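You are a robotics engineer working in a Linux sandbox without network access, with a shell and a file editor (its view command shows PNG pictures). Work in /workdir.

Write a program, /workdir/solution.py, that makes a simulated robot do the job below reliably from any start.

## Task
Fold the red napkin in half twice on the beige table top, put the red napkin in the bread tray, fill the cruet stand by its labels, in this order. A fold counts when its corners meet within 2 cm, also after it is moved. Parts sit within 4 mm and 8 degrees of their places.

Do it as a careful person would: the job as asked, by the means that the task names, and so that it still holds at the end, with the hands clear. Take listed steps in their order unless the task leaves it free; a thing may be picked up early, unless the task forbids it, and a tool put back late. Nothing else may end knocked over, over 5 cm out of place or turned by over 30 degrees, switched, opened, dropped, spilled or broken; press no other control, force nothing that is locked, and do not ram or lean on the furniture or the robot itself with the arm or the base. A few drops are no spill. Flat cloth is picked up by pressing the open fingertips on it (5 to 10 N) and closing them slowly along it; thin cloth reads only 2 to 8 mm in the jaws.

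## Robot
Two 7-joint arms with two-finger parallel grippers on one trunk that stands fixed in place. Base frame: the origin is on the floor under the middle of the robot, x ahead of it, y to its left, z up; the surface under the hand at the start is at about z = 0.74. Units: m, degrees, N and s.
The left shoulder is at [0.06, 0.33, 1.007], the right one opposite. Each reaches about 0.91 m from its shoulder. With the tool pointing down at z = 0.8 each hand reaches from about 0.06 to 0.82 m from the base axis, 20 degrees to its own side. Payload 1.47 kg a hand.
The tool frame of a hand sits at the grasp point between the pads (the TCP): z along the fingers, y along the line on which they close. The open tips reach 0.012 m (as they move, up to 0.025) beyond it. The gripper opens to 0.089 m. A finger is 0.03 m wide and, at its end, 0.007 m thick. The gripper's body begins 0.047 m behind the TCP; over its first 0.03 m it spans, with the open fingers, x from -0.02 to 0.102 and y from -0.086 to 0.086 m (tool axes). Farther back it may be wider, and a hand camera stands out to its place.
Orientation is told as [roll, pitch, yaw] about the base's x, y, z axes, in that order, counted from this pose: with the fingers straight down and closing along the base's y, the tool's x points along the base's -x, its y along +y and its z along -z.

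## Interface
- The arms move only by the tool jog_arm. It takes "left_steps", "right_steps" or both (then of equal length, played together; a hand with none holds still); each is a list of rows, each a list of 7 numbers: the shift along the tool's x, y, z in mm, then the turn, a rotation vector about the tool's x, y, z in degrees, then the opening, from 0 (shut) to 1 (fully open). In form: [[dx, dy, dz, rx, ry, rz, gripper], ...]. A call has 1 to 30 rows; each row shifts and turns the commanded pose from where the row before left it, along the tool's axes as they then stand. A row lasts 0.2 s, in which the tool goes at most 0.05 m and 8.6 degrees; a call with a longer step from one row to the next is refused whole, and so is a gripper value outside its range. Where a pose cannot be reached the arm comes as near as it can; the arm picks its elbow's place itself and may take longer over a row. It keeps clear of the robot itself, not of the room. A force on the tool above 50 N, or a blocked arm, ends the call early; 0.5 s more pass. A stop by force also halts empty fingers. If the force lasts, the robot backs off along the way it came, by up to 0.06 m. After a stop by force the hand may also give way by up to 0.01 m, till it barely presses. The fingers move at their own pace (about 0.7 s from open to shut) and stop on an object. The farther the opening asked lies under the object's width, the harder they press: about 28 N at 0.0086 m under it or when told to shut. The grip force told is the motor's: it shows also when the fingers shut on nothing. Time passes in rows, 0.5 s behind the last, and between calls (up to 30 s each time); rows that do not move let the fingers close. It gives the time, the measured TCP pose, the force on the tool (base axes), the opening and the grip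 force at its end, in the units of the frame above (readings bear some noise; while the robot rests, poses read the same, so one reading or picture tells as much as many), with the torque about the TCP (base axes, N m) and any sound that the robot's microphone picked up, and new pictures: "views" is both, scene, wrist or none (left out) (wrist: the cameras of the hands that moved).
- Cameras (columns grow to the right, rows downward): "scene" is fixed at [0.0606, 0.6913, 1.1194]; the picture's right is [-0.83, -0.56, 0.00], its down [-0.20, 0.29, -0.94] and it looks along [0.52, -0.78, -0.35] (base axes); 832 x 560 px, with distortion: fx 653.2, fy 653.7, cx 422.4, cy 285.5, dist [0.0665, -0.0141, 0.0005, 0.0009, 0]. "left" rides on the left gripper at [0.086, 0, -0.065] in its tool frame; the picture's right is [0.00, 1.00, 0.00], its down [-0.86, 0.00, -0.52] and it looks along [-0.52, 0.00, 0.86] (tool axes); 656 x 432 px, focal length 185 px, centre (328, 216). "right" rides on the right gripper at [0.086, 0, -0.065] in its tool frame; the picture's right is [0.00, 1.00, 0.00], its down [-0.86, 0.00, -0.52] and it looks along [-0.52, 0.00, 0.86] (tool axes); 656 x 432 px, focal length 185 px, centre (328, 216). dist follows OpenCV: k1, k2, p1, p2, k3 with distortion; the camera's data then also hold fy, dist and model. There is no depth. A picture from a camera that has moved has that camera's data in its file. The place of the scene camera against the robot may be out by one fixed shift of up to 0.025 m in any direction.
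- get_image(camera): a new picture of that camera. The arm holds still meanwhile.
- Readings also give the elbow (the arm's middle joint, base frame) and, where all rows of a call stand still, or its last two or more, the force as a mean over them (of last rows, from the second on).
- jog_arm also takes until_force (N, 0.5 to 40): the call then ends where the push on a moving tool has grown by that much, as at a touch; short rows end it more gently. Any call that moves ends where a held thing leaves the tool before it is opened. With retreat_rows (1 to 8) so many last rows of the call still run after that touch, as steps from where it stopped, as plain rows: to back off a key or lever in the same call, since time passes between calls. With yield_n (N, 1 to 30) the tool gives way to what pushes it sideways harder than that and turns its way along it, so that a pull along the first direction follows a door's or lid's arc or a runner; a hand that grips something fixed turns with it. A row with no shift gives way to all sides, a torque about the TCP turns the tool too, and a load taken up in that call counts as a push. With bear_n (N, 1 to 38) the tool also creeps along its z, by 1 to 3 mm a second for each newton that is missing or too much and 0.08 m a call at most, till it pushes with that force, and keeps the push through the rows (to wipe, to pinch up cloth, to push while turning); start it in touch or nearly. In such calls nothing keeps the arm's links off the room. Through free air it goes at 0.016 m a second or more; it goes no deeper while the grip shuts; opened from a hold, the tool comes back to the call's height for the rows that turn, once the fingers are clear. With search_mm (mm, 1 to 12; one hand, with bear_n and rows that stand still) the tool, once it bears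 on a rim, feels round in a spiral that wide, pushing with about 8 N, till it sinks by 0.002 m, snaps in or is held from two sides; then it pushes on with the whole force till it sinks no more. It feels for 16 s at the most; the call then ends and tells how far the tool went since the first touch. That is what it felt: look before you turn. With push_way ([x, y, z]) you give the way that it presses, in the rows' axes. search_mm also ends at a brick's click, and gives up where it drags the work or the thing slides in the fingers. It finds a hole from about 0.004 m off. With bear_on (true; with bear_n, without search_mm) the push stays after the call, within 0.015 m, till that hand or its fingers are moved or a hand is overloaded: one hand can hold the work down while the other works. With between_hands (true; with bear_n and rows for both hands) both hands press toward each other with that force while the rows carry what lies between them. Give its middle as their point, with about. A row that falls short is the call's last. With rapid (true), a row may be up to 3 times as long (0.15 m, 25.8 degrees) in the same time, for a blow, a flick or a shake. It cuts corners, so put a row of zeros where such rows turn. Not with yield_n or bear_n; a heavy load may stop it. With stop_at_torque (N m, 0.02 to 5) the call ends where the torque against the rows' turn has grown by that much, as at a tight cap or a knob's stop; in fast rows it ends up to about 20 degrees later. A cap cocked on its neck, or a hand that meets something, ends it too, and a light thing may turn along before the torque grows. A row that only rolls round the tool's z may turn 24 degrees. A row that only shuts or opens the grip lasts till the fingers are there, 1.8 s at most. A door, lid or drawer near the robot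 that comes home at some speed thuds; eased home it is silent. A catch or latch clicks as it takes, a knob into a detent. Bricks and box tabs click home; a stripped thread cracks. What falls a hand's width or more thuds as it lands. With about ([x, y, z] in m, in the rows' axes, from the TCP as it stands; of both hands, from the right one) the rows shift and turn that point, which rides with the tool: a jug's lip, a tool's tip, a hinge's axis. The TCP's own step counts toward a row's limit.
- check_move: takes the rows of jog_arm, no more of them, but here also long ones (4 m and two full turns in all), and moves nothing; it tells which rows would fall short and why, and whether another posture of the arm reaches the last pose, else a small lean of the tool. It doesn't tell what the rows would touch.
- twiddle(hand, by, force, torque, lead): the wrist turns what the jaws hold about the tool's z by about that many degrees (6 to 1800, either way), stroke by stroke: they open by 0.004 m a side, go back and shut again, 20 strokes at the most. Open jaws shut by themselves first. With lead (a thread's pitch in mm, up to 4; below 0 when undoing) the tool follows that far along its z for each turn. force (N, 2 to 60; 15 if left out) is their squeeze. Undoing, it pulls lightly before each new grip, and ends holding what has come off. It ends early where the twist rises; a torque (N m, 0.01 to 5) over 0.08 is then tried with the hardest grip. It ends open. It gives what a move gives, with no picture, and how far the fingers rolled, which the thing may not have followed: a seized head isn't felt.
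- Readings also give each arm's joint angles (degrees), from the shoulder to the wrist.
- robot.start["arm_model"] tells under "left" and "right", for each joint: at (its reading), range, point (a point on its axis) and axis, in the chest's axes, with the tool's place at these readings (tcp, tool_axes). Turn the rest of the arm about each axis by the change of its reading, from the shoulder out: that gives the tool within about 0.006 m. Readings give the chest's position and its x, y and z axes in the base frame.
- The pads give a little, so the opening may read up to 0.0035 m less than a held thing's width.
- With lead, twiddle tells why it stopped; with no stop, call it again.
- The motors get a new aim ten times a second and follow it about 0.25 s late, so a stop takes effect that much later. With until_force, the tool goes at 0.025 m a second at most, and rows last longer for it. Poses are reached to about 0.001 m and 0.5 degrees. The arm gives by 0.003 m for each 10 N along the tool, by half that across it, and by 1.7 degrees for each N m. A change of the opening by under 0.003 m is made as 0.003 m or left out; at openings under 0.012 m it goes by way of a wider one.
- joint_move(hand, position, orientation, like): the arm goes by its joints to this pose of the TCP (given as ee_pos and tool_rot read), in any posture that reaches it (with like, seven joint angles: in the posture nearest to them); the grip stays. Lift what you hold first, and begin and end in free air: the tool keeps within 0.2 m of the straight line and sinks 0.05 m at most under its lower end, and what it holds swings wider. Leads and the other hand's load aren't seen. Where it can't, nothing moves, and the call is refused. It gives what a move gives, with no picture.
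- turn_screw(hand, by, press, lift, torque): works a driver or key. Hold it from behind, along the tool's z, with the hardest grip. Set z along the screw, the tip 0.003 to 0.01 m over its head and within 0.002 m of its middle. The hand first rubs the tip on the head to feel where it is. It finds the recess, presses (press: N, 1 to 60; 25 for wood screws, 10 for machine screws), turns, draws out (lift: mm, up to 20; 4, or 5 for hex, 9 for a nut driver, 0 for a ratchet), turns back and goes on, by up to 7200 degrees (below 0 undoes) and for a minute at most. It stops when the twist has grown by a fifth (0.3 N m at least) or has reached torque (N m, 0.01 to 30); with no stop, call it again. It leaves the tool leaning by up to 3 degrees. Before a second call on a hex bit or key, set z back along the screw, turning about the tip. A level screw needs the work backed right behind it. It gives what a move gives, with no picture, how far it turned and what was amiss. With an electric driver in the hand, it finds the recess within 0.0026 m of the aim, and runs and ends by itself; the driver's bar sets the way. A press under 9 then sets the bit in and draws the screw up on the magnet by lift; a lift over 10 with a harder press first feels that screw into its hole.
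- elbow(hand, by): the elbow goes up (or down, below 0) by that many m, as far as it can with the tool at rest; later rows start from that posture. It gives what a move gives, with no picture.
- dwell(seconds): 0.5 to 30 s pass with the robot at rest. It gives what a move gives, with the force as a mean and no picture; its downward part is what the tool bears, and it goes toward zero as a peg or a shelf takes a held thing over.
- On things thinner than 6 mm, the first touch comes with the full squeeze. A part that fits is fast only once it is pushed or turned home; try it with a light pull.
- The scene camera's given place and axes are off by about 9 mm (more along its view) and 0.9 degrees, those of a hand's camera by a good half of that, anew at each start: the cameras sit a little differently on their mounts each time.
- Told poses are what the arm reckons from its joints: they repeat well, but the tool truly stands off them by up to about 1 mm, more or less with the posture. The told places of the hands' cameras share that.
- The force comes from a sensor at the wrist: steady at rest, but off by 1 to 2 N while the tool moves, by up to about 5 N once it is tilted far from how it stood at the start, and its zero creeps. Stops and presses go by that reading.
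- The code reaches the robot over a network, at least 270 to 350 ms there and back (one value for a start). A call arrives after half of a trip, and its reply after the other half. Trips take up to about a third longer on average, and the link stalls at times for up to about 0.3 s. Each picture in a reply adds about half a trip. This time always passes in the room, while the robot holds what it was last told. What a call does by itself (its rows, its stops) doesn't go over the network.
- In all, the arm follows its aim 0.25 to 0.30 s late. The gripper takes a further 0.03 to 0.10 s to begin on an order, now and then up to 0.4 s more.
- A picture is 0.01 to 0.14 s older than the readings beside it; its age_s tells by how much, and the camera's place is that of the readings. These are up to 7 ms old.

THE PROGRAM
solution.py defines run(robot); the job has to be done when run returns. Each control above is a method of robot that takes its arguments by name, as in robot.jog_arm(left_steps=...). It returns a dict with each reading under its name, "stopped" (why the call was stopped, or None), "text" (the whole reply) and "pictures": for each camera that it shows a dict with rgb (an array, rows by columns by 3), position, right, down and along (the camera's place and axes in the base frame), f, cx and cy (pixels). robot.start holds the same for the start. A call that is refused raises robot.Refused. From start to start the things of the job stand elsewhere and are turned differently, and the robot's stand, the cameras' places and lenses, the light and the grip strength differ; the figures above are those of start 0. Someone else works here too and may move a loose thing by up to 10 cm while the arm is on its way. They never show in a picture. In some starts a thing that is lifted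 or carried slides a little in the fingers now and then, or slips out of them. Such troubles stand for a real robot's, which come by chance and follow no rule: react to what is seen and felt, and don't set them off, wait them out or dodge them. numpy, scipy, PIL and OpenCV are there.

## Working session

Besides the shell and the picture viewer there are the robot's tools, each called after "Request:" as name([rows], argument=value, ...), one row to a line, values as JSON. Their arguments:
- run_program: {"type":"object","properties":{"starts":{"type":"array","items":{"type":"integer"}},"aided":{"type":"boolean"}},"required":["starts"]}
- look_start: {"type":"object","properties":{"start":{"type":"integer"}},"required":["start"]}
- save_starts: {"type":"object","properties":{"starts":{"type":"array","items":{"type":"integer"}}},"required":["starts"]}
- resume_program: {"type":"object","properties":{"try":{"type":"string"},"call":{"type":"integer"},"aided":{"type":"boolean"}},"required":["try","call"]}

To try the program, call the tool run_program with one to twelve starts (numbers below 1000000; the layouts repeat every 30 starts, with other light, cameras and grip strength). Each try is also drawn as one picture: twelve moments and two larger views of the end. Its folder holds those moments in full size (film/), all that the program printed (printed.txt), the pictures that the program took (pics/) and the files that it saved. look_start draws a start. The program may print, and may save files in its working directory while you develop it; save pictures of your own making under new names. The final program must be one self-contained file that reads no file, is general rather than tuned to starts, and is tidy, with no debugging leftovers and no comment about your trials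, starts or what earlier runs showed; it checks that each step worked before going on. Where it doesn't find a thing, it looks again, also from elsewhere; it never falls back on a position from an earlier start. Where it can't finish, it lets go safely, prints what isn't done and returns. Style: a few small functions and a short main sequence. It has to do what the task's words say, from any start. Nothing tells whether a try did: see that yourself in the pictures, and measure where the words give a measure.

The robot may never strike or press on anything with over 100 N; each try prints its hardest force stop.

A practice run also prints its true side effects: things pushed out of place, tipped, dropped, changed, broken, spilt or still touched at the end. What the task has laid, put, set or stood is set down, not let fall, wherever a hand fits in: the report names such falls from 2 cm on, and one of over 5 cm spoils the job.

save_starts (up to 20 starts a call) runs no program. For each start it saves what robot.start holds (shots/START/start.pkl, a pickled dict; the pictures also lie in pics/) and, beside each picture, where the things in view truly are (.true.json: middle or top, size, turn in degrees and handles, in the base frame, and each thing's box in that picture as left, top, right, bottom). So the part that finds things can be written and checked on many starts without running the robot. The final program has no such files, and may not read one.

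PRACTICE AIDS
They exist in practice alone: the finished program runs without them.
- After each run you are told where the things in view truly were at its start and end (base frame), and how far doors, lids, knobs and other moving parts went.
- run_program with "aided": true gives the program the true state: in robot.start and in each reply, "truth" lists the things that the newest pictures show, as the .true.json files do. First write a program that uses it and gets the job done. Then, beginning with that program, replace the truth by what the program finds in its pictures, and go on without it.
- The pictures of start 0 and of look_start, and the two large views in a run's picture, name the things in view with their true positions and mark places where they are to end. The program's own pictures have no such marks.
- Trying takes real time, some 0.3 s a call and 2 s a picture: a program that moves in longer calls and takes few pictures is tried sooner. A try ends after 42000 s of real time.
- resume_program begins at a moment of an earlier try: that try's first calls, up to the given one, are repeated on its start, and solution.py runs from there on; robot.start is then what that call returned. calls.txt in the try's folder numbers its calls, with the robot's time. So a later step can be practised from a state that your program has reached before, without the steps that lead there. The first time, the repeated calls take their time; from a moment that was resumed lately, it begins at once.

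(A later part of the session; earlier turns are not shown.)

```bash
cd /workdir; cat src/f_cloth.py
```

```text
# ---------------------------------------------------------------- handling cloth
# A hold is (offset, spin, lean): a hand's place, spin and lean along the line that the hands share.

PINCH_WIDTH, PINCH_Z, BLUNT = 0.04, 0.767, 0.008
STILL, LEFT_SHOULDER, CHANCE = vec(0, 0), vec(0.06, 0.33), np.random.default_rng(0)


def hold_poses(rig, holds, place, z, line, roll=0):
    """The hands' poses for these holds; with roll, the fingers lean towards the right of the line."""
    along, across = heading(line), heading(line - 90)
    return {hand: rig.arms[hand].in_reach(vec(place + offset * along, z, line + spin, lean * along + roll * across))
            for hand, (offset, spin, lean) in holds.items()}


def widened(holds, by):
    return {hand: (offset + by / 2 * np.sign(offset), spin, lean) for hand, (offset, spin, lean) in holds.items()}


def hand_spin(arm, at, axis, turn, goal):
    """A spin along this axis that leaves the wrist room to turn on by turn on its way to goal."""
    outward = bearing(np.array([at, goal]) - arm.shoulder[:2])
    spins = wrap(axis + vec(0, 180), outward[0])
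    strain = np.maximum(np.abs(spins - outward[0]), np.abs(spins + turn - outward[1]))
    return spins[(np.maximum(strain, 160) - arm.sign * np.sin(np.radians(spins + turn))).argmin()]


def room_to_pinch(scene, pose, stroke=STILL):
    """Whether both fingertips would rest on the table there, not too near the robot and clear of all else."""
    on_table = abs(tool_axes(pose)[2, 1]) < 0.08 and pose[0] > scene.table[0] - 0.36 and pose[1] < scene.table[1] + 0.345
    places = pose[:3] + np.array([vec(STILL, -0.005), vec(stroke, -0.005)])
    if not on_table or pose[0] < 0.24 or norm(places[:, :2] - LEFT_SHOULDER).min() < 0.243:
        return False
    return room_for(*hand_balls(places, tool_axes(pose), PINCH_WIDTH), scene.obstacles()).min() > 0.003


def hands_apart(poses):
    (left, radii), (right, _) = (hand_balls(pose[:3], tool_axes(pose), PINCH_WIDTH) for pose in poses.values())
    return (norm(left[:, None] - right) - radii[:, None] - radii).min() > 0.02


def touch_down(rig, poses, opening):
    """Bring the fingertips from above to just over the table; rises again if something is in the way."""
    stopped = rig.move({hand: [dict(to=pose + (0, 0, 0.08, 0, 0, 0), opening=opening), dict(to=pose, rows=3)]
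                        for hand, pose in poses.items()}, step=0.048)
    if stopped:
        rig.move({hand: dict(by=(0, 0, 0.06)) for hand in poses})
    return not stopped


def pinch(rig, poses, outward=STILL, force=7, layers=None):
    """Pinch up the cloth at each hand's pose and lift it a little; lets go again unless all hands hold some.

    At an edge that faces outward the inner finger stands still, so that the rest of the cloth stays put.
    Where several layers have to be caught, layers gives the hand and the least and most that its jaws then read.
    """
    if not touch_down(rig, poses, PINCH_WIDTH):
        return False
    for _ in range(3):
        if (gap := max(map(rig.width, poses))) > 0.015:
            rig.opening.update(dict.fromkeys(poses, gap))
            shut = dict(opening=0, by=vec(outward * (0.003 - gap / 2), 0), rows=gap / (0.004 if outward.any() else 0.007))
            rig.move({hand: [dict(rows=5), shut] for hand in poses}, bear_n=force)
    rig.move({hand: dict(by=(0, 0, 0.02)) for hand in poses})
    peek(rig, 'pinched', *(layers[:1] if layers else []))
    if holds_cloth(rig, poses) and (layers is None or layers[1] < rig.width(layers[0]) < layers[2]):
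        return True
    rig.move({hand: dict(z=pose[2] + 0.004) for hand, pose in poses.items()})
    let_go(rig, poses, outward, PINCH_WIDTH + 0.005)
    return False


def holds_cloth(rig, hands):
    return all(0.0006 < rig.width(hand) < 0.02 for hand in hands)


def let_go(rig, hands, way=None, opening=PINCH_WIDTH):
    """Open the fingers and rise. Given a way, one finger holds the cloth down and the other strokes it flat that way."""
    if way is None:
        rig.move({hand: dict(opening=opening, rows=3) for hand in hands})
    else:
        stroke = dict(opening=opening, by=vec(way * (opening / 2 - 0.002), -1.3 * opening ** 2), rows=opening / 0.006)
        rig.move({hand: [dict(rows=5), stroke] for hand in hands}, bear_n=7)
    rig.move({hand: dict(by=(0, 0, 0.07), rows=3) for hand in hands})


def close_astride(rig, poses, way, gaps, rise, still, force):
    """Bear down and close the fingers through these gaps, with the outer one, towards way, lower by rise.

    The outer finger (still = 1) or the inner one (-1) stays at the place of its hand's pose.
    """
    slopes = np.minimum(rise / (gaps + 0.007), 0.2)
    shifts = np.c_[np.outer(FINGERTIP * slopes - still * gaps / 2, way), (gaps / 2 + 0.007) * slopes - 1.3 * gaps ** 2,
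                   0 * gaps, -np.outer(np.degrees(slopes), way)]
    if touch_down(rig, {hand: pose + shifts[0] + (0, 0, 0.004, 0, 0, 0) for hand, pose in poses.items()}, gaps[0]):
        rig.move({hand: [dict(rows=6), *(dict(by=step[:3], lean=pose[4:] + shift[4:], opening=gap) for step, shift, gap
                                         in zip(np.diff(shifts, axis=0), shifts[1:], gaps[1:])), dict(rows=2)]
                  for hand, pose in poses.items()}, bear_n=force)
    log('  ASTRIDE', *[(h, round(1000 * (rig.pose(h)[2] - p[2] - shifts[-1, 2]), 1), rig.reading[h + '_wrist_force'], rig.width(h)) for h, p in poses.items()])


def sweep_up(rig, poses, outward, depth, rise, least):
    """Grip all layers at an edge: the inner finger stands this deep inside it and the outer one sweeps in over the table.

    Lets go again unless the jaws of all hands then read at least least.
    """
    start = vec(0.7 * depth * outward, 0, 0, 0, 0)
    poses = {hand: rig.arms[hand].in_reach(pose + start) - start for hand, pose in poses.items()}
    close_astride(rig, poses, outward, np.linspace(depth + 0.005, 0, 14), rise, -1, 10)
    rig.move({hand: dict(opening=0) for hand in poses})
    peek(rig, 'swept', *poses)
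    if all(least < rig.width(hand) < 0.02 for hand in poses):
        return True
    let_go(rig, poses, outward, depth)
    return False


def draw_taut(rig, holds, line, longest):
    """Part the hands until the hanging cloth is taut between them; returns the holds for that width."""
    def span():
        return norm(rig.pose("left")[:2] - rig.pose("right")[:2])

    rig.move({"right": dict(by=vec((span() - longest) * heading(line), 0))}, until_force=2.5, step=0.002)
    log('  taut', round(2 * holds["left"][0], 4), round(span(), 4), round(longest, 4))
    return widened(holds, span() - 0.003 - 2 * holds["left"][0])


def carry(rig, holds, stops, roll=0):
    """Take the held cloth through (place, height, line, rows) stops."""
    poses = [(hold_poses(rig, holds, place, z, line, roll), rows) for place, z, line, rows in stops]
    return rig.move({hand: [dict(to=pose[hand], rows=rows) for pose, rows in poses] for hand in holds}, step=0.048)


def hoist(rig, holds, lines, place, z):
    """Lift the held cloth clear and bring it to hang over a place, turning it from one line to the other."""
    here = np.mean([rig.pose(hand)[:2] for hand in holds], 0)
    carry(rig, holds, [(here + share * (place - here), z - 0.1 * (1 - share) * (z > 1), np.interp(share, (0, 1), lines), 3)
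                       for share in (0.1, 0.6, 1, 1)])
    peek(rig, 'hang', 'scene')


def lay(rig, holds, lines, end, side, length):
    """Lift cloth that will hang by this length and lay it down as far as end.

    The hands move to the right of their line, or with side -1 to its left.
    """
    way, touch, line = side * heading(lines[1] - 90), TABLE_Z + 0.002 + length, lines[1]
    start, low = end - (length - 0.01) * way, PINCH_Z + 0.002
    hoist(rig, holds, lines, start - 0.03 * way, touch + 0.03)
    carry(rig, holds, [(start + 0.02 * way, touch - 0.012, line, 3), (end - 0.015 * way, low + 0.016, line, length / 0.026),
                       (end, low, line, 2)])
    peek(rig, 'laid')


# ---------------------------------------------------------------- spreading the napkin

def hem_spots(napkin, first, last, way, depth=0.021):
    """Choices of (place, outward) for pinching near both ends of a straight stretch of outline, and the way inward."""
    along = unit(napkin.at(last) - napkin.at(first))
    inward = depth * way * left_of(along)
    return [[(napkin.at(end + side * way * slide) + inward, -side * along) for slide in (7, 14, 21, 28)]
            for end, side in ((first, 1), (last, -1))], inward


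def lifting_pairs(napkin, free_side, turn):
    """Pairs of places that may be neighbouring corners, as (merit, choices, inward or None).

    What hung lowest, towards free_side, is the surest; with turn, the right edge comes first.
    """
    angles, free = napkin.angles(12), free_side * (napkin.outline - napkin.outline.mean(0))[:, 0]
    for pair in map(list, itertools.combinations(napkin.tips(), 2)):
        tips = napkin.outline[pair]
        outward = [unit(napkin.at(tip) - (napkin.at(tip - 12) + napkin.at(tip + 12)) / 2) for tip in pair]
        merit = (np.interp(norm(tips[0] - tips[1]), (0, SIDE, 0.34, 0.5), (0, 0.48, 0.48, 0)) + 2 * free[pair].max()
                 - 0.0015 * np.maximum(angles[pair] - 90, 0).sum())
        yield (merit - (napkin.area > 0.7),
               [[(tip - depth * out, out) for depth in (0.019, 0.03, 0.045)] for tip, out in zip(tips, outward)], None)
    for tip, way in itertools.product(napkin.tips(), (-1, 1) if free_side else ()):
        count = napkin.straight_run(tip, way)
        pair = [tip, min((tip + way * np.arange(max(count - 20, 0), count + 1)) % len(angles), key=lambda i: angles[i])]
        length, blunt = norm(napkin.at(pair[0]) - napkin.at(pair[1])), np.minimum(np.abs(angles[pair] - 90), 60)
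        if length > 0.17:
            yield (0.3 + 1.5 * length + np.sort(free[pair]) @ (0.3, 2) - blunt @ (0.002, 0.001), *hem_spots(napkin, *pair, way))
    if napkin.area > 0.85:
        ends, flaws = norm(napkin.corners()[:, None] - napkin.outline).argmin(1), napkin.flaws()
        for side, liking in enumerate((0.03 if turn else -0.007, 0.008 * free_side, -0.1, -0.008 * free_side)):
            yield 2 + liking - flaws[side], *hem_spots(napkin, *ends[[side, side - 3]], 1)


def plan_pinches(rig, scene, choices):
    """Poses for both hands at the first free choices, the line between them, and the holds along it."""
    spots = [next(((at, out) for at, out in end if room_to_pinch(scene, vec(at, PINCH_Z, bearing(out), 0, 0))), None)
             for end in choices]
    if None in spots:
        return None
    spots.sort(key=lambda spot: -spot[0] @ (0.2, 1))
    across = spots[0][0] - spots[1][0]
    line, poses, holds = wrap(bearing(across), 90), {}, {}
    for (hand, arm), (at, out) in zip(rig.arms.items(), spots):
        turn, offset = wrap(90 * arm.sign - bearing(out), 90 - line), arm.sign * (norm(across) / 2 + 0.003)
        spin = hand_spin(arm, at, bearing(out), turn, scene.spread + (-0.15, offset))
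        poses[hand], holds[hand] = arm.in_reach(vec(at, PINCH_Z, spin, 0, 0)), (offset, spin + turn - 90, 0)
    if all(room_to_pinch(scene, pose) for pose in poses.values()) and hands_apart(poses):
        if hands_apart(hold_poses(rig, holds, scene.spread, 1, 90)):
            return poses, line, holds
    return None


def lay_out(rig, scene, holds, line, free_side):
    """Lay the napkin, held by a hem, flat with its free edge far from the robot (1) or near it (-1)."""
    lay(rig, holds, (line, 90), scene.spread - (0.124 * free_side, 0), -free_side, SIDE - 0.02)
    let_go(rig, holds, vec(-free_side, 0))
    return free_side


def shake_out(rig, scene, poses, line, holds, inward, face):
    """Lift the napkin by two places and lay it out, with face -1 the other side up; returns the side of its free edge."""
    log('pair', inward is not None, False, poses['left'].round(2), poses['right'].round(2))
    if not pinch(rig, poses, STILL if inward is None else -unit(inward)):
        return None
    if inward is not None:
        return lay_out(rig, scene, holds, line, face * np.sign(heading(line - 90) @ inward))
    middle = scene.spread
    carry(rig, widened(holds, 0.04), [(middle + (0, 0.04), 1.0, 90, 1)])
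    rig.move({"right": dict(to=vec(middle[0], rig.pose("left")[1] - 0.37))}, until_force=2.5)
    span = min(rig.pose("left")[1] - rig.pose("right")[1] - 0.01, 0.3)
    lay(rig, widened(holds, span - 2 * holds["left"][0]), (90, 90), middle - (0.11, 0), -1, 0.25)
    let_go(rig, holds)
    return 1


def draw_out(rig, scene, pose, length=0.24):
    """Lift the napkin with the left hand alone, to hang by about this length, and lay it in the open."""
    rig.rest("right")
    if pinch(rig, {"left": pose}):
        lay(rig, {"left": (0, pose[3] - 90, 0)}, (90, 90), scene.spread + (-0.07, 0.03), -1, length)
        let_go(rig, ["left"])
    gather(rig, scene.spread)
    return 1


def fetch(rig, scene, napkin):
    """Draw out a napkin that two hands cannot get at."""
    log('pair F F')
    spots = napkin.outline[::5] + 0.025 * left_of(unit(np.roll(napkin.outline, -3, 0) - np.roll(napkin.outline, 3, 0)))[::5]
    for spot, spin in itertools.product(sorted(spots, key=lambda spot: norm(spot - scene.spread + (0.1, -0.1))), (0, 45, -45, 90)):
        if room_to_pinch(scene, vec(spot, PINCH_Z, spin, 0, 0)):
            if room_to_pinch(scene, pose := rig.arms["left"].in_reach(vec(spot, PINCH_Z, spin, 0, 0))):
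                return draw_out(rig, scene, pose)
    raise Failed("the napkin cannot be reached")


def take_out(rig, scene, towards=STILL):
    """Lift the napkin out of the tray by its top layer, as far towards a corner as there is room, so that it falls open."""
    rig.rest("right")
    rig.travel("left", vec(scene.tray[:2] + (0, 0.03), 0.95, scene.tray[2], 0, 0))
    rig.move({"left": dict(opening=OPEN)})
    spots = scene.tray[:2] + grid(*[np.linspace(-0.045, 0.045, 7)] * 2) @ heading(scene.tray[2] + vec(0, 90))
    view = rig.look("left")
    red = view.sample(redness(view), at_height(spots[:, None] + 0.02 * heading(vec(0, 90, 180, 270)), TABLE_Z + 0.01)) > 0.25
    if not red.any():
        raise Failed("the napkin is not in sight")
    spot = spots[(red.sum(1) + spots @ towards - 0.3 * norm(spots - scene.tray[:2])).argmax()]
    draw_out(rig, scene, rig.arms["left"].in_reach(vec(spot, PINCH_Z + 0.012, scene.tray[2], 0, 0)), 0.33)


def recover(rig, scene):
    """See the napkin on the table; if it lies in the tray, take it out first."""
    for _ in range(4):
        try:
            napkin = look_at_napkin(rig, scene.spread)
            if (distance_to(at_height(napkin.outline, TABLE_Z), [tray_box(scene.tray)]) > 0).mean() > 0.3:
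                return napkin
        except Failed:
            pass
        take_out(rig, scene)
    raise Failed("the napkin cannot be got out of the tray")


def smooth(rig, scene, napkin):
    """Stroke crumpled corners flat, outwards; tells whether there were any."""
< truncated lines 283-333 >
...if facing is not None:
            ends = [(napkin.outline @ (facing + side * left_of(facing))).argmax() for side in (-1, 1)]
            pairs, facing = [(0, *hem_spots(napkin, *ends, 1, 0.04))] + pairs, None
        plan = next(((*plan, inward) for _, choices, inward in pairs if (plan := plan_pinches(rig, scene, choices))), None)
        face = -1 if napkin.area > 0.9 and flawed % 4 == 3 else 1
        side = shake_out(rig, scene, *plan, face) if plan and misses < 2 else fetch(rig, scene, napkin)
        free_side, misses = (side, 0) if side else (free_side, misses + 1)
    raise Failed("the napkin does not lie flat")


# ---------------------------------------------------------------- folding the napkin

FOLD_LINE, FLAP, END_DEPTH, END_INSET = 25, 0.036, 0.047, 0.017


def hem_place(table, way):
    """Where the middle of the hems is to lie, facing this way, for the doubled napkin to be on the table and in reach."""
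    return table + ((-0.194, min(0.27, 0.343 - table[1])) if way[1] > 0 else (-0.139, np.clip(0.145 - table[1], 0.085, 0.12)))


def quarter_place(table):
    """Where the napkin is to lie after the second fold: on the table, and not too near the left shoulder."""
    return table + (max(-0.185, 0.41 - table[0]), min(0.18, 0.8 * table[0] - 0.305 - table[1]))


def edge_holds(rig, ends, depth, inset, z, goal_line=None):
    """Poses, line and holds for the hands near both ends of an edge (given anticlockwise), this deep inside it.

    The wrists are left room to turn to goal_line; with none, the hands stand back to back, as they have to at a short edge.
    """
    left, right = sorted(ends, key=lambda end: -end @ (0.2, 1))
    line, holds = wrap(bearing(left - right), 90), {}
    for (hand, arm), end in zip(rig.arms.items(), (left, right)):
        offset = arm.sign * (norm(left - right) / 2 - inset)
        holds[hand] = ((offset, 90 * arm.sign - 90, -4 * arm.sign) if goal_line is None
                       else (offset, hand_spin(arm, end, line, goal_line - line, end) - line, 0))
    place = ends.mean(0) + depth * left_of(unit(ends[1] - ends[0]))
    return hold_poses(rig, holds, place, z, line), line, holds


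def hem_holds(rig, ends):
    return edge_holds(rig, ends, 0.024, 0.014, PINCH_Z, FOLD_LINE)


def free_corners(rig, place, way):
    """The two corners that lie ahead of the hands, each as its own hand sees it, and how much the blunter one lacks."""
    found, missing = [], 0
    for hand in HANDS:
        napkin = Napkin([rig.look(hand)], place)
        where = way + unit(rig.pose(hand)[:2] - place), (napkin.outline - place) @ way > 0.045
        found.append(napkin.corner(*where))
        missing = max(missing, napkin.square_corner(*where)[1])
    return np.array(found), missing


def line_up(rig, holds, place, line, side, flap):
    """Lower the held edge by steps, following the edge under it as that shifts; returns the place and line it ends at.

    The fingers lean outward on the way down, so that the flap beyond them is not tucked under.
    """
    for height in (0.02, 0.01):
        carry(rig, holds, [(place, PINCH_Z + height, line, 5)], 18 * side)
        way, rig.robot.tag = side * heading(line - 90), f'laid{height}'
        left, right = (overhang(rig.look(hand), place + (offset - 0.015 * np.sign(offset)) * heading(line) + flap * way, way)
                       for hand, (offset, _, _) in holds.items())
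        log('  overhang', round(left, 4), round(right, 4), place, round(line, 2)); nap('lineup')
        place, line = place + (left + right) / 2 * way, line - side * np.degrees((left - right) / (2 * holds["left"][0] + 0.03))
    carry(rig, holds, [(place, PINCH_Z + 0.004, line, 3)])
    return place, line


def drape(rig, holds, lines, way, edge):
    """Lift cloth that is held by an edge and lay its lower half down, to end at this place and face this way.

    Returns the holds, the free corners and how much the blunter one lacks; no corners if the cloth has slipped.
    """
    hoist(rig, holds, lines, edge + 0.025 * way, PINCH_Z + SIDE)
    if not holds_cloth(rig, holds):
        return holds, None, None
    holds = draw_taut(rig, holds, lines[1], 2.06 * holds["left"][0] + 0.006)
    carry(rig, holds, [(edge - back * way, PINCH_Z + height, lines[1], rows) for back, height, rows in
                       ((-0.01, 0.289, 2), (0.06, 0.267, 3), (0.2, 0.141, 7), (0.195, 0.108, 2), (0.14, 0.085, 4))])
    if not holds_cloth(rig, holds):
        return holds, None, None
    rig.robot.tag = 'half'
    targets, missing = free_corners(rig, edge - 0.14 * way, way)
    log('targets', targets.round(3).tolist(), 'span', round(norm(targets[0] - targets[1]), 3), (targets - edge) @ way, 'missing', round(missing, 4)); nap('half')
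    return holds, targets, missing


def close_fold(rig, holds, middle, line, way, flap, inward):
    """Set the held edge, which reaches flap beyond the fingers, down with its middle here; returns the way that it faces.

    It is then stroked flat, with the hands this much nearer to each other.
    """
    side = np.sign(heading(line - 90) @ way)
    place, line = line_up(rig, holds, middle - (flap + 0.005) * side * heading(line - 90), line, side, flap)
    peek(rig, 'laid', 'left')
    way = side * heading(line - 90)
    let_go(rig, holds, way)
    if inward is not None and touch_down(rig, hold_poses(rig, widened(holds, -inward), place - 0.004 * way, PINCH_Z + 0.002, line), 0.004):
        let_go(rig, holds, way, 0.052)
    return way


def first_fold(rig, scene, ends):
    """Fold the flat napkin in half by the hem with these ends; returns the way that the hems then face, or None."""
    (poses, line, holds), outward = hem_holds(rig, ends), -left_of(unit(ends[1] - ends[0]))
    log('pair', True, False, poses['left'].round(2), poses['right'].round(2))
    if not pinch(rig, poses, outward):
        return None
    side = np.sign(heading(line - 90) @ outward)
    way = side * heading(FOLD_LINE - 90)
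    holds, targets, missing = drape(rig, holds, (line, FOLD_LINE), way, hem_place(scene.table, way))
    if (targets is None or max(missing / 1.1, 0.322 - norm(targets[0] - targets[1])) > BLUNT * slack(rig)
            or np.ptp(targets @ way) > 0.033):
        lay_out(rig, scene, holds, FOLD_LINE, -side)
        return None
    return close_fold(rig, holds, targets.mean(0), bearing(targets[0] - targets[1]), way, FLAP, 0.022)


def hem_gap(rig, hem_way):
    """How far apart the corners lie after the first fold, at the worse end; each hand looks at the end below it."""
    rig.move({hand: dict(by=vec(0.03 * hem_way, 0), opening=0.004) for hand in HANDS})
    middle, gaps = (rig.pose("left") + rig.pose("right"))[:2] / 2, []
    for hand in HANDS:
        rig.robot.tag = 'hems'
        view, ways = rig.look(hand), np.array([unit(rig.pose(hand)[:2] - middle), hem_way])
        corners = open_corner(view, Napkin([view], middle), ways, TABLE_Z + 0.002)
        gaps.append(norm(corners[:, None] - corners).max())
        log('HEMGAP', hand, round(1000 * gaps[-1]), ((corners - corners[-1]) @ ways.T * 1000).round().tolist()); state('hem', ways)
    return max(gaps)


def second_fold(rig, scene, hem_way):
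    """Fold the doubled napkin in half by both layers of one end; returns the way that the ends then face, or None."""
    goal, hem_hand = FOLD_LINE + 90, int(hem_way[1] < 0)
    for rise in (0.001, 0.002, 0):
        napkin = look_at_napkin(rig, scene.spread)
        for ends in napkin.corners()[[[3, 0], [1, 2]]]:
            ends[(ends @ hem_way).argmax()] -= VAR['inset'] * hem_way
            outward = -left_of(unit(ends[1] - ends[0]))
            poses, line, holds = edge_holds(rig, ends, END_DEPTH, END_INSET, TABLE_Z + FINGERTIP)
            if all(room_to_pinch(scene, pose, 0.035 * outward) for pose in poses.values()):
                break
        if 0.43 < napkin.area < 0.58 and sweep_up(rig, poses, outward, END_DEPTH, rise, 0.0022):
            break
    else:
        return None
    way = np.sign(outward[0]) * heading(FOLD_LINE)
    holds, targets, _ = drape(rig, holds, (line, goal), way, quarter_place(scene.table) + SIDE / 4 * way)
    if targets is None or not 0.11 < norm(targets[0] - targets[1]) < 0.18:
        lay_out(rig, scene, holds, goal, -np.sign(outward[0]))
        return None
    line = np.clip(wrap(bearing(targets[0] - targets[1]), goal), goal - 7, goal + 7)
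    middle = targets[1 - hem_hand] + (1 - 2 * hem_hand) * (holds["left"][0] + END_INSET) * heading(line)
    return close_fold(rig, holds, middle, line, way, VAR['flap'], VAR['iron'])


def inspect(rig, scene, middle, ways, floor):
    """Look closely with the left hand at the folded napkin; returns it and the corners that show at its open corner."""
    place = middle + (0.015, 0.1) @ ways
    for height in (0.82, 0.85, 0.89):
        pose = rig.arms["left"].in_reach(vec(place, height, wrap(bearing(ways[0]), bearing(place - LEFT_SHOULDER)), 0, 0))
        if room_for(*hand_balls(pose[:3], tool_axes(pose), OPEN), scene.obstacles()) > 0.008:
            break
    rig.move({"left": [dict(to=pose, z=max(height, 0.86), opening=OPEN), dict(to=pose)]})
    rig.robot.tag = 'inspect'
    view = rig.look("left")
    napkin = Napkin([view], middle, floor + 0.003)
    return napkin, open_corner(view, napkin, ways, floor + 0.003)


def astride(rig, place, way, floor):
    """The left hand's pose with its shut fingertips on the floor at this place, to open along this way."""
    spin = wrap(bearing(way) + 90, bearing(place - LEFT_SHOULDER) + 45, 180)
    return rig.arms["left"].in_reach(vec(place, floor + FINGERTIP, spin, 0, 0))


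def draw_top_out(rig, scene, corners, ways, floor, rise):
    """Pin the lower layers with one finger and draw the top one out to them with the other; tells whether there was room."""
    short = (corners @ ways.T).max(0) - ways @ corners[-1]
    way, other, short = ways[short.argmax()], ways[1 - short.argmax()], short.max()
    if not 0.013 < short < 0.05:
        return False
    pin = corners[-1] + (short - 0.007) * way - 0.02 * other
    pose = astride(rig, pin, way, floor)
    if room_for(*hand_balls(pose[:3], tool_axes(pose), 0.02), scene.obstacles("tray")) < 0.004:
        return False
    if floor > TABLE_Z and np.abs(ways @ (pin - scene.tray[:2])).max() > 0.087:
        return False
    close_astride(rig, {"left": pose}, way, np.linspace(short + 0.005, 0.014, int(short / 0.0045)), rise, 1, 4)
    rig.move({"left": dict(by=(0, 0, 0.045), rows=2)})
    return True


def even_out(rig, scene, middle, ways, floor, limit):
    """Bring the folded napkin's corners together as far as may be; returns the napkin and how far apart they lie."""
    for rise in (0.004, 0.0025, 0.004, 0.0055, None):
        napkin, corners = inspect(rig, scene, middle, ways, floor)
        gap = norm(corners[:, None] - corners).max() if 0.2 < napkin.area < 0.34 else SIDE
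        log('GAP', round(1000 * gap), ((corners - corners[-1]) @ ways.T * 1000).round().tolist(), round(napkin.area, 3), rise); state('seen', ways)
        if not (rise and limit < gap < 0.06 and draw_top_out(rig, scene, corners, ways, floor, rise)):
            break
    rig.move({"left": dict(z=0.9)})
    return napkin, gap


# ---------------------------------------------------------------- putting the napkin in the tray

FOLD_DEPTH, ALONE = 0.052, {"left": (0, 0, 0)}


def slide(rig, start, end, turn):
    """Press on the napkin's middle, and slide and turn it on the table."""
    arm = rig.arms["left"]
    spin = bearing(start - arm.shoulder[:2]) + 45 - turn / 2
    if touch_down(rig, {"left": arm.in_reach(vec(start, PINCH_Z - 0.002, spin, 0, 0))}, 0.08):
        rig.move({"left": [dict(rows=5), dict(by=vec(end - start, 0), spin=spin + turn)]}, step=0.015, bear_n=6)
        rig.move({"left": dict(by=(0, 0, 0.07), rows=3)})


def second_fold_ends(napkin, way):
    """The ends of the folded napkin's edge that faces this way, anticlockwise, and the way that it truly faces."""
    ends = np.array([napkin.corner(way + side * left_of(way)) for side in (-1, 1)])
    return ends, -left_of(unit(ends[1] - ends[0]))


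def grip_middle(rig, napkin, way, rise, least):
    """Grip all layers at the middle of the edge that faces this way; tells whether that worked."""
    ends, outward = second_fold_ends(napkin, way)
    pose = astride(rig, napkin.crossings(ends.mean(0), outward)[1] - FOLD_DEPTH * outward, outward, TABLE_Z)
    return sweep_up(rig, {"left": pose}, outward, FOLD_DEPTH, rise, least)


def shake(rig, hands, way):
    """Shake the hanging napkin to and fro, so that its layers part and tucks fall open."""
    rig.move({hand: [*(dict(by=vec(step * way, 0)) for step in (0.03, -0.06, 0.06, -0.06, 0.06, -0.03)), dict(rows=4)]
              for hand in hands}, step=0.1, rapid=True)


def grip_fold(rig, scene, way, rise, least):
    """Find the tray and the napkin before it anew, and grip all layers at the second fold; tells whether that worked."""
    rig.travel("left", vec(scene.tray[:2] - 0.2 * way, 0.98, 0, 0, 0))
    rig.move({"left": dict(opening=OPEN)})
    rig.robot.tag = 'slid'
    views = [rig.look("left")]
    napkin = Napkin(views, scene.tray[:2] - 0.25 * way)
    tray, fit = find_tray(views, scene.tray, (0.02, 0.02, 9))
    log('tray', scene.tray, tray, fit, 'RISE', rise); state('slid')
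    if fit > 0.4:
        scene.tray = tray
    return grip_middle(rig, napkin, way, rise, least)


def put_in_tray(rig, scene, napkin, open_way):
    """Draw the folded napkin by its second fold over the tray's rim; tells whether it could be gripped."""
    way, corners = heading(scene.tray[2] - 90), napkin.corners()
    facing = max(left_of(unit(corners - np.roll(corners, -1, 0))), key=lambda out: -out @ open_way)
    slide(rig, corners.mean(0), scene.tray[:2] - 0.25 * way, wrap(bearing(way) - bearing(facing)))
    if not any(grip_fold(rig, scene, way, *grip) for grip in ((0.003, 0.004), (0.0015, 0.004), (0.0015, 0.0006))):
        return False
    middle, line, high = scene.tray[:2], scene.tray[2], PINCH_Z + 0.08
    if VAR['hang']:
        carry(rig, ALONE, [(middle - 0.22 * way, PINCH_Z + 0.16, line, 8), (middle - 0.22 * way, PINCH_Z + 0.16, line, 3)])
        peek(rig, 'thang', 'scene'); state('thang')
        if VAR['hang'] > 1:
            shake(rig, ALONE, way)
            peek(rig, 'tshaken', 'scene'); state('tshaken')
        carry(rig, ALONE, [(middle - 0.19 * way, PINCH_Z + 0.122, line, 3), (middle - 0.115 * way, PINCH_Z + 0.112, line, 5), (middle - 0.06 * way, high, line, 5)])
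    else:
        carry(rig, ALONE, [(middle - 0.15 * way, high, line, 6), (middle - 0.07 * way, high, line, 6)])
    peek(rig, 'over', 'scene'); state('over')
    carry(rig, ALONE, [(middle, PINCH_Z + 0.04, line, 6), (middle + 0.04 * way, PINCH_Z + 0.02, line, 4),
                       (middle + 0.04 * way, PINCH_Z + 0.01, line, 2)])
    peek(rig, 'laid', 'left'); state('laid')
    let_go(rig, ALONE, way)
    return True
```

```bash
cd /workdir; sed -n 278,340p src/f_cloth.py; cat src/g_main.py; cat w/x10.py
```

```text
    raise Failed("the napkin cannot be got out of the tray")


def smooth(rig, scene, napkin):
    """Stroke crumpled corners flat, outwards; tells whether there were any."""
    (square, lacking), stroked = napkin.square(), False
    for corner, missing in zip(square, lacking):
        out = unit(corner - square.mean(0))
        hand, start = HANDS[int(out[1] < 0)], corner - max(0.06, 2 * missing + 0.02) * out
        arm = rig.arms[hand]
        pose = arm.in_reach(vec(start, PINCH_Z, wrap(bearing(out) + 90, bearing(start - arm.shoulder[:2]), 180), 0, 0))
        if BLUNT < missing < 0.04 and room_to_pinch(scene, pose, 0.055 * out):
            log('SMOOTH', hand, round(missing, 3), pose.round(2))
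            if touch_down(rig, {hand: pose}, 0.004):
                let_go(rig, [hand], out, 0.075)
            rig.move({hand: dict(to=lookouts(rig, scene.spread)[hand], opening=OPEN)})
            stroked = True
    return stroked


def sound_hem(rig, scene, napkin, picky):
    """The ends of a hem that is fit for the first fold, or None; if picky, all four corners have to be whole."""
    limit = BLUNT * slack(rig)
    if napkin.area < 0.9 or (picky and list(napkin.square())[1].max() > 1.1 * limit):
        return None
    for side in (3, 1, 0):
        ends = napkin.corners()[[side, side - 3]]
        if napkin.flaws()[side] < limit and all(room_to_pinch(scene, pose) for pose in hem_holds(rig, ends)[0].values()):
            return ends
    return None


def spread(rig, scene, facing, picky):
    """Work the napkin open until it lies flat; returns the ends of a hem to fold it by.

    If it is folded, facing is the way that its top layer's free edge faces.
    """
    free_side, best, flawed, misses = 0, 0, 0, 0
    for _ in range(40):
        released = np.array([rig.pose(hand)[:2] for hand in HANDS])
        napkin = recover(rig, scene)
        ends = sound_hem(rig, scene, napkin, picky and flawed < 4)
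        if ends is None and napkin.area > 0.85 and (picky or flawed) and smooth(rig, scene, napkin):
            napkin = look_at_napkin(rig, scene.spread)
            ends = sound_hem(rig, scene, napkin, picky and flawed < 4)
        if ends is not None:
            return ends
        stuck, best = napkin.area < min(best + 0.03, 0.8), max(best, napkin.area)
        flawed += napkin.area > 0.85

        def liking(pair):
            again = all(norm(released - choices[0][0]).min() < 0.045 for choices in pair[1])
            return pair[0] + 0.08 * stuck * CHANCE.normal() - 0.3 * (again and napkin.area < 0.8)

        pairs = sorted(lifting_pairs(napkin, free_side, flawed % 3 == 0), key=liking, reverse=True)
        if facing is not None:
            ends = [(napkin.outline @ (facing + side * left_of(facing))).argmax() for side in (-1, 1)]
            pairs, facing = [(0, *hem_spots(napkin, *ends, 1, 0.04))] + pairs, None
        plan = next(((*plan, inward) for _, choices, inward in pairs if (plan := plan_pinches(rig, scene, choices))), None)
        face = -1 if napkin.area > 0.9 and flawed % 4 == 3 else 1
        side = shake_out(rig, scene, *plan, face) if plan and misses < 2 else fetch(rig, scene, napkin)
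        free_side, misses = (side, 0) if side else (free_side, misses + 1)
    raise Failed("the napkin does not lie flat")


# ---------------------------------------------------------------- the job

CORNER_GAP, PATIENCE = 0.016, 3000


def slack(rig):
    """By what factor the checks on a fold are eased: a little as time goes on, and wholly once patience runs out."""
    return np.interp(rig.reading["time"], (0.5 * PATIENCE, PATIENCE, PATIENCE + 1), (1, 1.3, 20))


def fold_twice(rig, scene, facing):
    """Fold the napkin, and open it again, until its corners meet; returns it and the ways that its open sides face."""
    while rig.reading["time"] < 1.5 * PATIENCE:
        facing = hem_way = first_fold(rig, scene, spread(rig, scene, facing))
        if hem_way is not None and (held := pinch_middle(rig, scene, hem_way, slack(rig))):
            fold, facing = second_fold(rig, scene, *held)
            ways = np.array([facing, left_of(facing) * np.sign(left_of(facing) @ hem_way)])
            rig.move({hand: dict(z=0.95) for hand in HANDS})
            rig.rest("right")
            napkin, gap = even_out(rig, scene, fold + SIDE / 4 * facing, ways, TABLE_Z, CORNER_GAP)
            if gap < CORNER_GAP * slack(rig):
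                return napkin, ways
            gather(rig, scene.spread)
    raise Failed("the napkin's corners do not meet")


def fold_into_tray(rig, scene):
    """Fold the napkin and lay it in the tray; it is taken out and folded anew if its corners part on the way."""
    facing = None
    gather(rig, scene.spread)
    while True:
        napkin, ways = fold_twice(rig, scene, facing)
        laid = put_in_tray(rig, scene, napkin, ways[0])
        ways = ways @ turned((scene.tray[2] + 90 - bearing(ways[0])) * UP)[:2, :2].T
        facing = None if laid else ways[0]
        if not laid:
            gather(rig, scene.spread)
        elif (gap := even_out(rig, scene, scene.tray[:2], ways, TABLE_Z + 0.004, CORNER_GAP)[1]) < CORNER_GAP * slack(rig):
            return gap
        else:
            take_out(rig, scene, ways)


def stand_clear(rig):
    """Set down whatever the hands hold, open them and raise them."""
    for hand in HANDS:
        if rig.opening[hand] == 0:
            rig.move({hand: dict(z=PINCH_Z + 0.005)}, until_force=3)
        if rig.pose(hand)[2] < 1 or rig.opening[hand] == 0:
            rig.move({hand: [dict(opening=max(LOOSE, rig.width(hand)), rows=4), dict(z=1.0)]})


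def run(robot):
    rig, left = Rig(robot), ["fold the napkin and put it in the tray", "fill the cruet stand"]
    try:
        find_bearings(rig)
        gap = fold_into_tray(rig, make_room(rig, survey(rig)))
        if gap > 0.02:
            print(f"Not done well: the napkin's corners seem to lie {100 * gap:.1f} cm apart.")
        left.pop(0)
        rig.move({"left": dict(z=1.0)})
        fill_stand(rig)
    except (Failed, robot.Refused) as reason:
        print(f"Not done: {'; '.join(left)} ({reason}).")
    stand_clear(rig)
CAP=6000
def spread_mm(): c=np.array(TRUTH['red napkin']['own_corners']); return 1000*norm(c[:,None]-c).max()
def f1_mm(): c=np.array(TRUTH['red napkin']['own_corners'])[LAB]; return 1000*max(norm(c[0]-c[1]),norm(c[2]-c[3]))
def timecap(extra=0):
    if time.time()-_t0>CAP+extra: raise Failed('wall cap')
def seen(rig,sc,middle,ways,floor,tag):
    napkin,corners=inspect(rig,sc,middle,ways,floor); gap=norm(corners[:,None]-corners).max()
    log('GAP',round(1000*gap),((corners-corners[-1])@ways.T*1000).round().tolist(),round(napkin.area,3)); state(tag,ways)
    rig.move({'left':dict(z=.9)}); return napkin
def settle(rig,sc,napkin,ways,two,shaken):
    way=-ways[0]; middle=quarter_place(sc.table); goal=FOLD_LINE+90
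    for rise,least in ((.003,.004),(.0015,.004),(.0015,.0006)):
        if two:
            gather(rig,sc.spread); napkin=look_at_napkin(rig,sc.spread)
            ends,out=second_fold_ends(napkin,way); poses,line,holds=edge_holds(rig,ends,FOLD_DEPTH,.025,TABLE_Z+FINGERTIP)
            if not all(room_to_pinch(sc,p,.035*out) for p in poses.values()) or not hands_apart(poses): log('no room for two'); two=False; rig.rest('right')
            elif sweep_up(rig,poses,out,FOLD_DEPTH,rise,least): break
        if not two:
            rig.move({'left':dict(to=lookouts(rig,middle)['left'],z=.98,opening=OPEN)}); rig.robot.tag='pre'; napkin=Napkin([rig.look('left')],middle)
            if grip_middle(rig,napkin,way,rise,least):
                holds=ALONE; line=rig.pose('left')[3]; goal=wrap(goal,line,180); break
    else: return
    state('sgrip'); way=np.sign(way[0])*heading(FOLD_LINE); end=middle+.028*way; at=lambda d,h,n:(end-d*way,PINCH_Z+h,goal,n)
    here=np.mean([rig.pose(h)[:2] for h in holds],0)
    carry(rig,holds,[(here-.02*way,PINCH_Z+.06,line,4),at(.17,.16,6),at(.17,.16,3)]); peek(rig,'shang','scene'); state('shang')
    if shaken: shake(rig,holds,way); peek(rig,'sshaken','scene'); state('sshaken')
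    carry(rig,holds,[at(.165,.125,2),at(.09,.09,6),at(.015,.02,6),at(0,.003,2)]); peek(rig,'slaid','left'); state('slaid')
    let_go(rig,holds,way)
    if two: rig.move({h:dict(z=.92) for h in HANDS}); rig.rest('right')
def cycle(rig,sc,facing,picky):
    ends=spread(rig,sc,facing,picky); timecap(-400)
    hem=first_fold(rig,sc,ends)
    if hem is None: log('F1 abort'); return None,True
    gap=hem_gap(rig,hem); log('F1 d',round(1000*gap),round(f1_mm()))
    if f1_mm()>32: return hem,False
    k=START+(c:=CNT.get('c',0)); CNT['c']=c+1
    VAR.update(inset=(0,.023)[START%2],flap=END_DEPTH-.012,iron=(.011,None)[(START//2+c)%2] if START%2==0 else (0,None)[(START//2+c)%2],two=k%3==0 and sc.table[0]>.58 and sc.table[1]<.03,shake=k%3!=1,hang=(1,2,0)[(k//3)%3]); log('F2 start',VAR)
    op=second_fold(rig,sc,hem); middle=quarter_place(sc.table)
    if op is None: log('F2 abort'); return None,False
    ways=np.array([op,left_of(op)*np.sign(left_of(op)@hem)])
    rig.move({h:dict(z=.92) for h in HANDS}); rig.rest('right')
    napkin=seen(rig,sc,middle,ways,TABLE_Z,'f2')
    settle(rig,sc,napkin,ways,VAR['two'],VAR['shake'])
    op=np.sign(op[0])*heading(FOLD_LINE); ways=np.array([op,left_of(op)*np.sign(left_of(op)@hem)])
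    napkin=seen(rig,sc,middle,ways,TABLE_Z,'settled'); timecap()
    if spread_mm()>60: gather(rig,sc.spread); return op,False
    WAYS[0]=ways=ways@turned((sc.tray[2]+90-bearing(ways[0]))*UP)[:2,:2].T
    if not put_in_tray(rig,sc,napkin,op): gather(rig,sc.spread); return ways[0],False
    napkin,gap=even_out(rig,sc,sc.tray[:2],ways,TABLE_Z+.004,.016); log('TRAY',round(1000*gap),round(spread_mm()),'t',rig.reading['time']); timecap(-1000)
    take_out(rig,sc,ways.sum(0)); return None,False
def run(robot):
    global WALL
    rig=devrig(robot); spy=rig.robot; WALL=CAP-600
    try:
        spy.tag='cal'; find_bearings(rig)
        sc=make_room(rig,survey(rig)); log('ROOM t',rig.reading['time']); gather(rig,sc.spread); st=None,False
        for j in range(30): st=cycle(rig,sc,*st)
    except Exception: log(traceback.format_exc())
```

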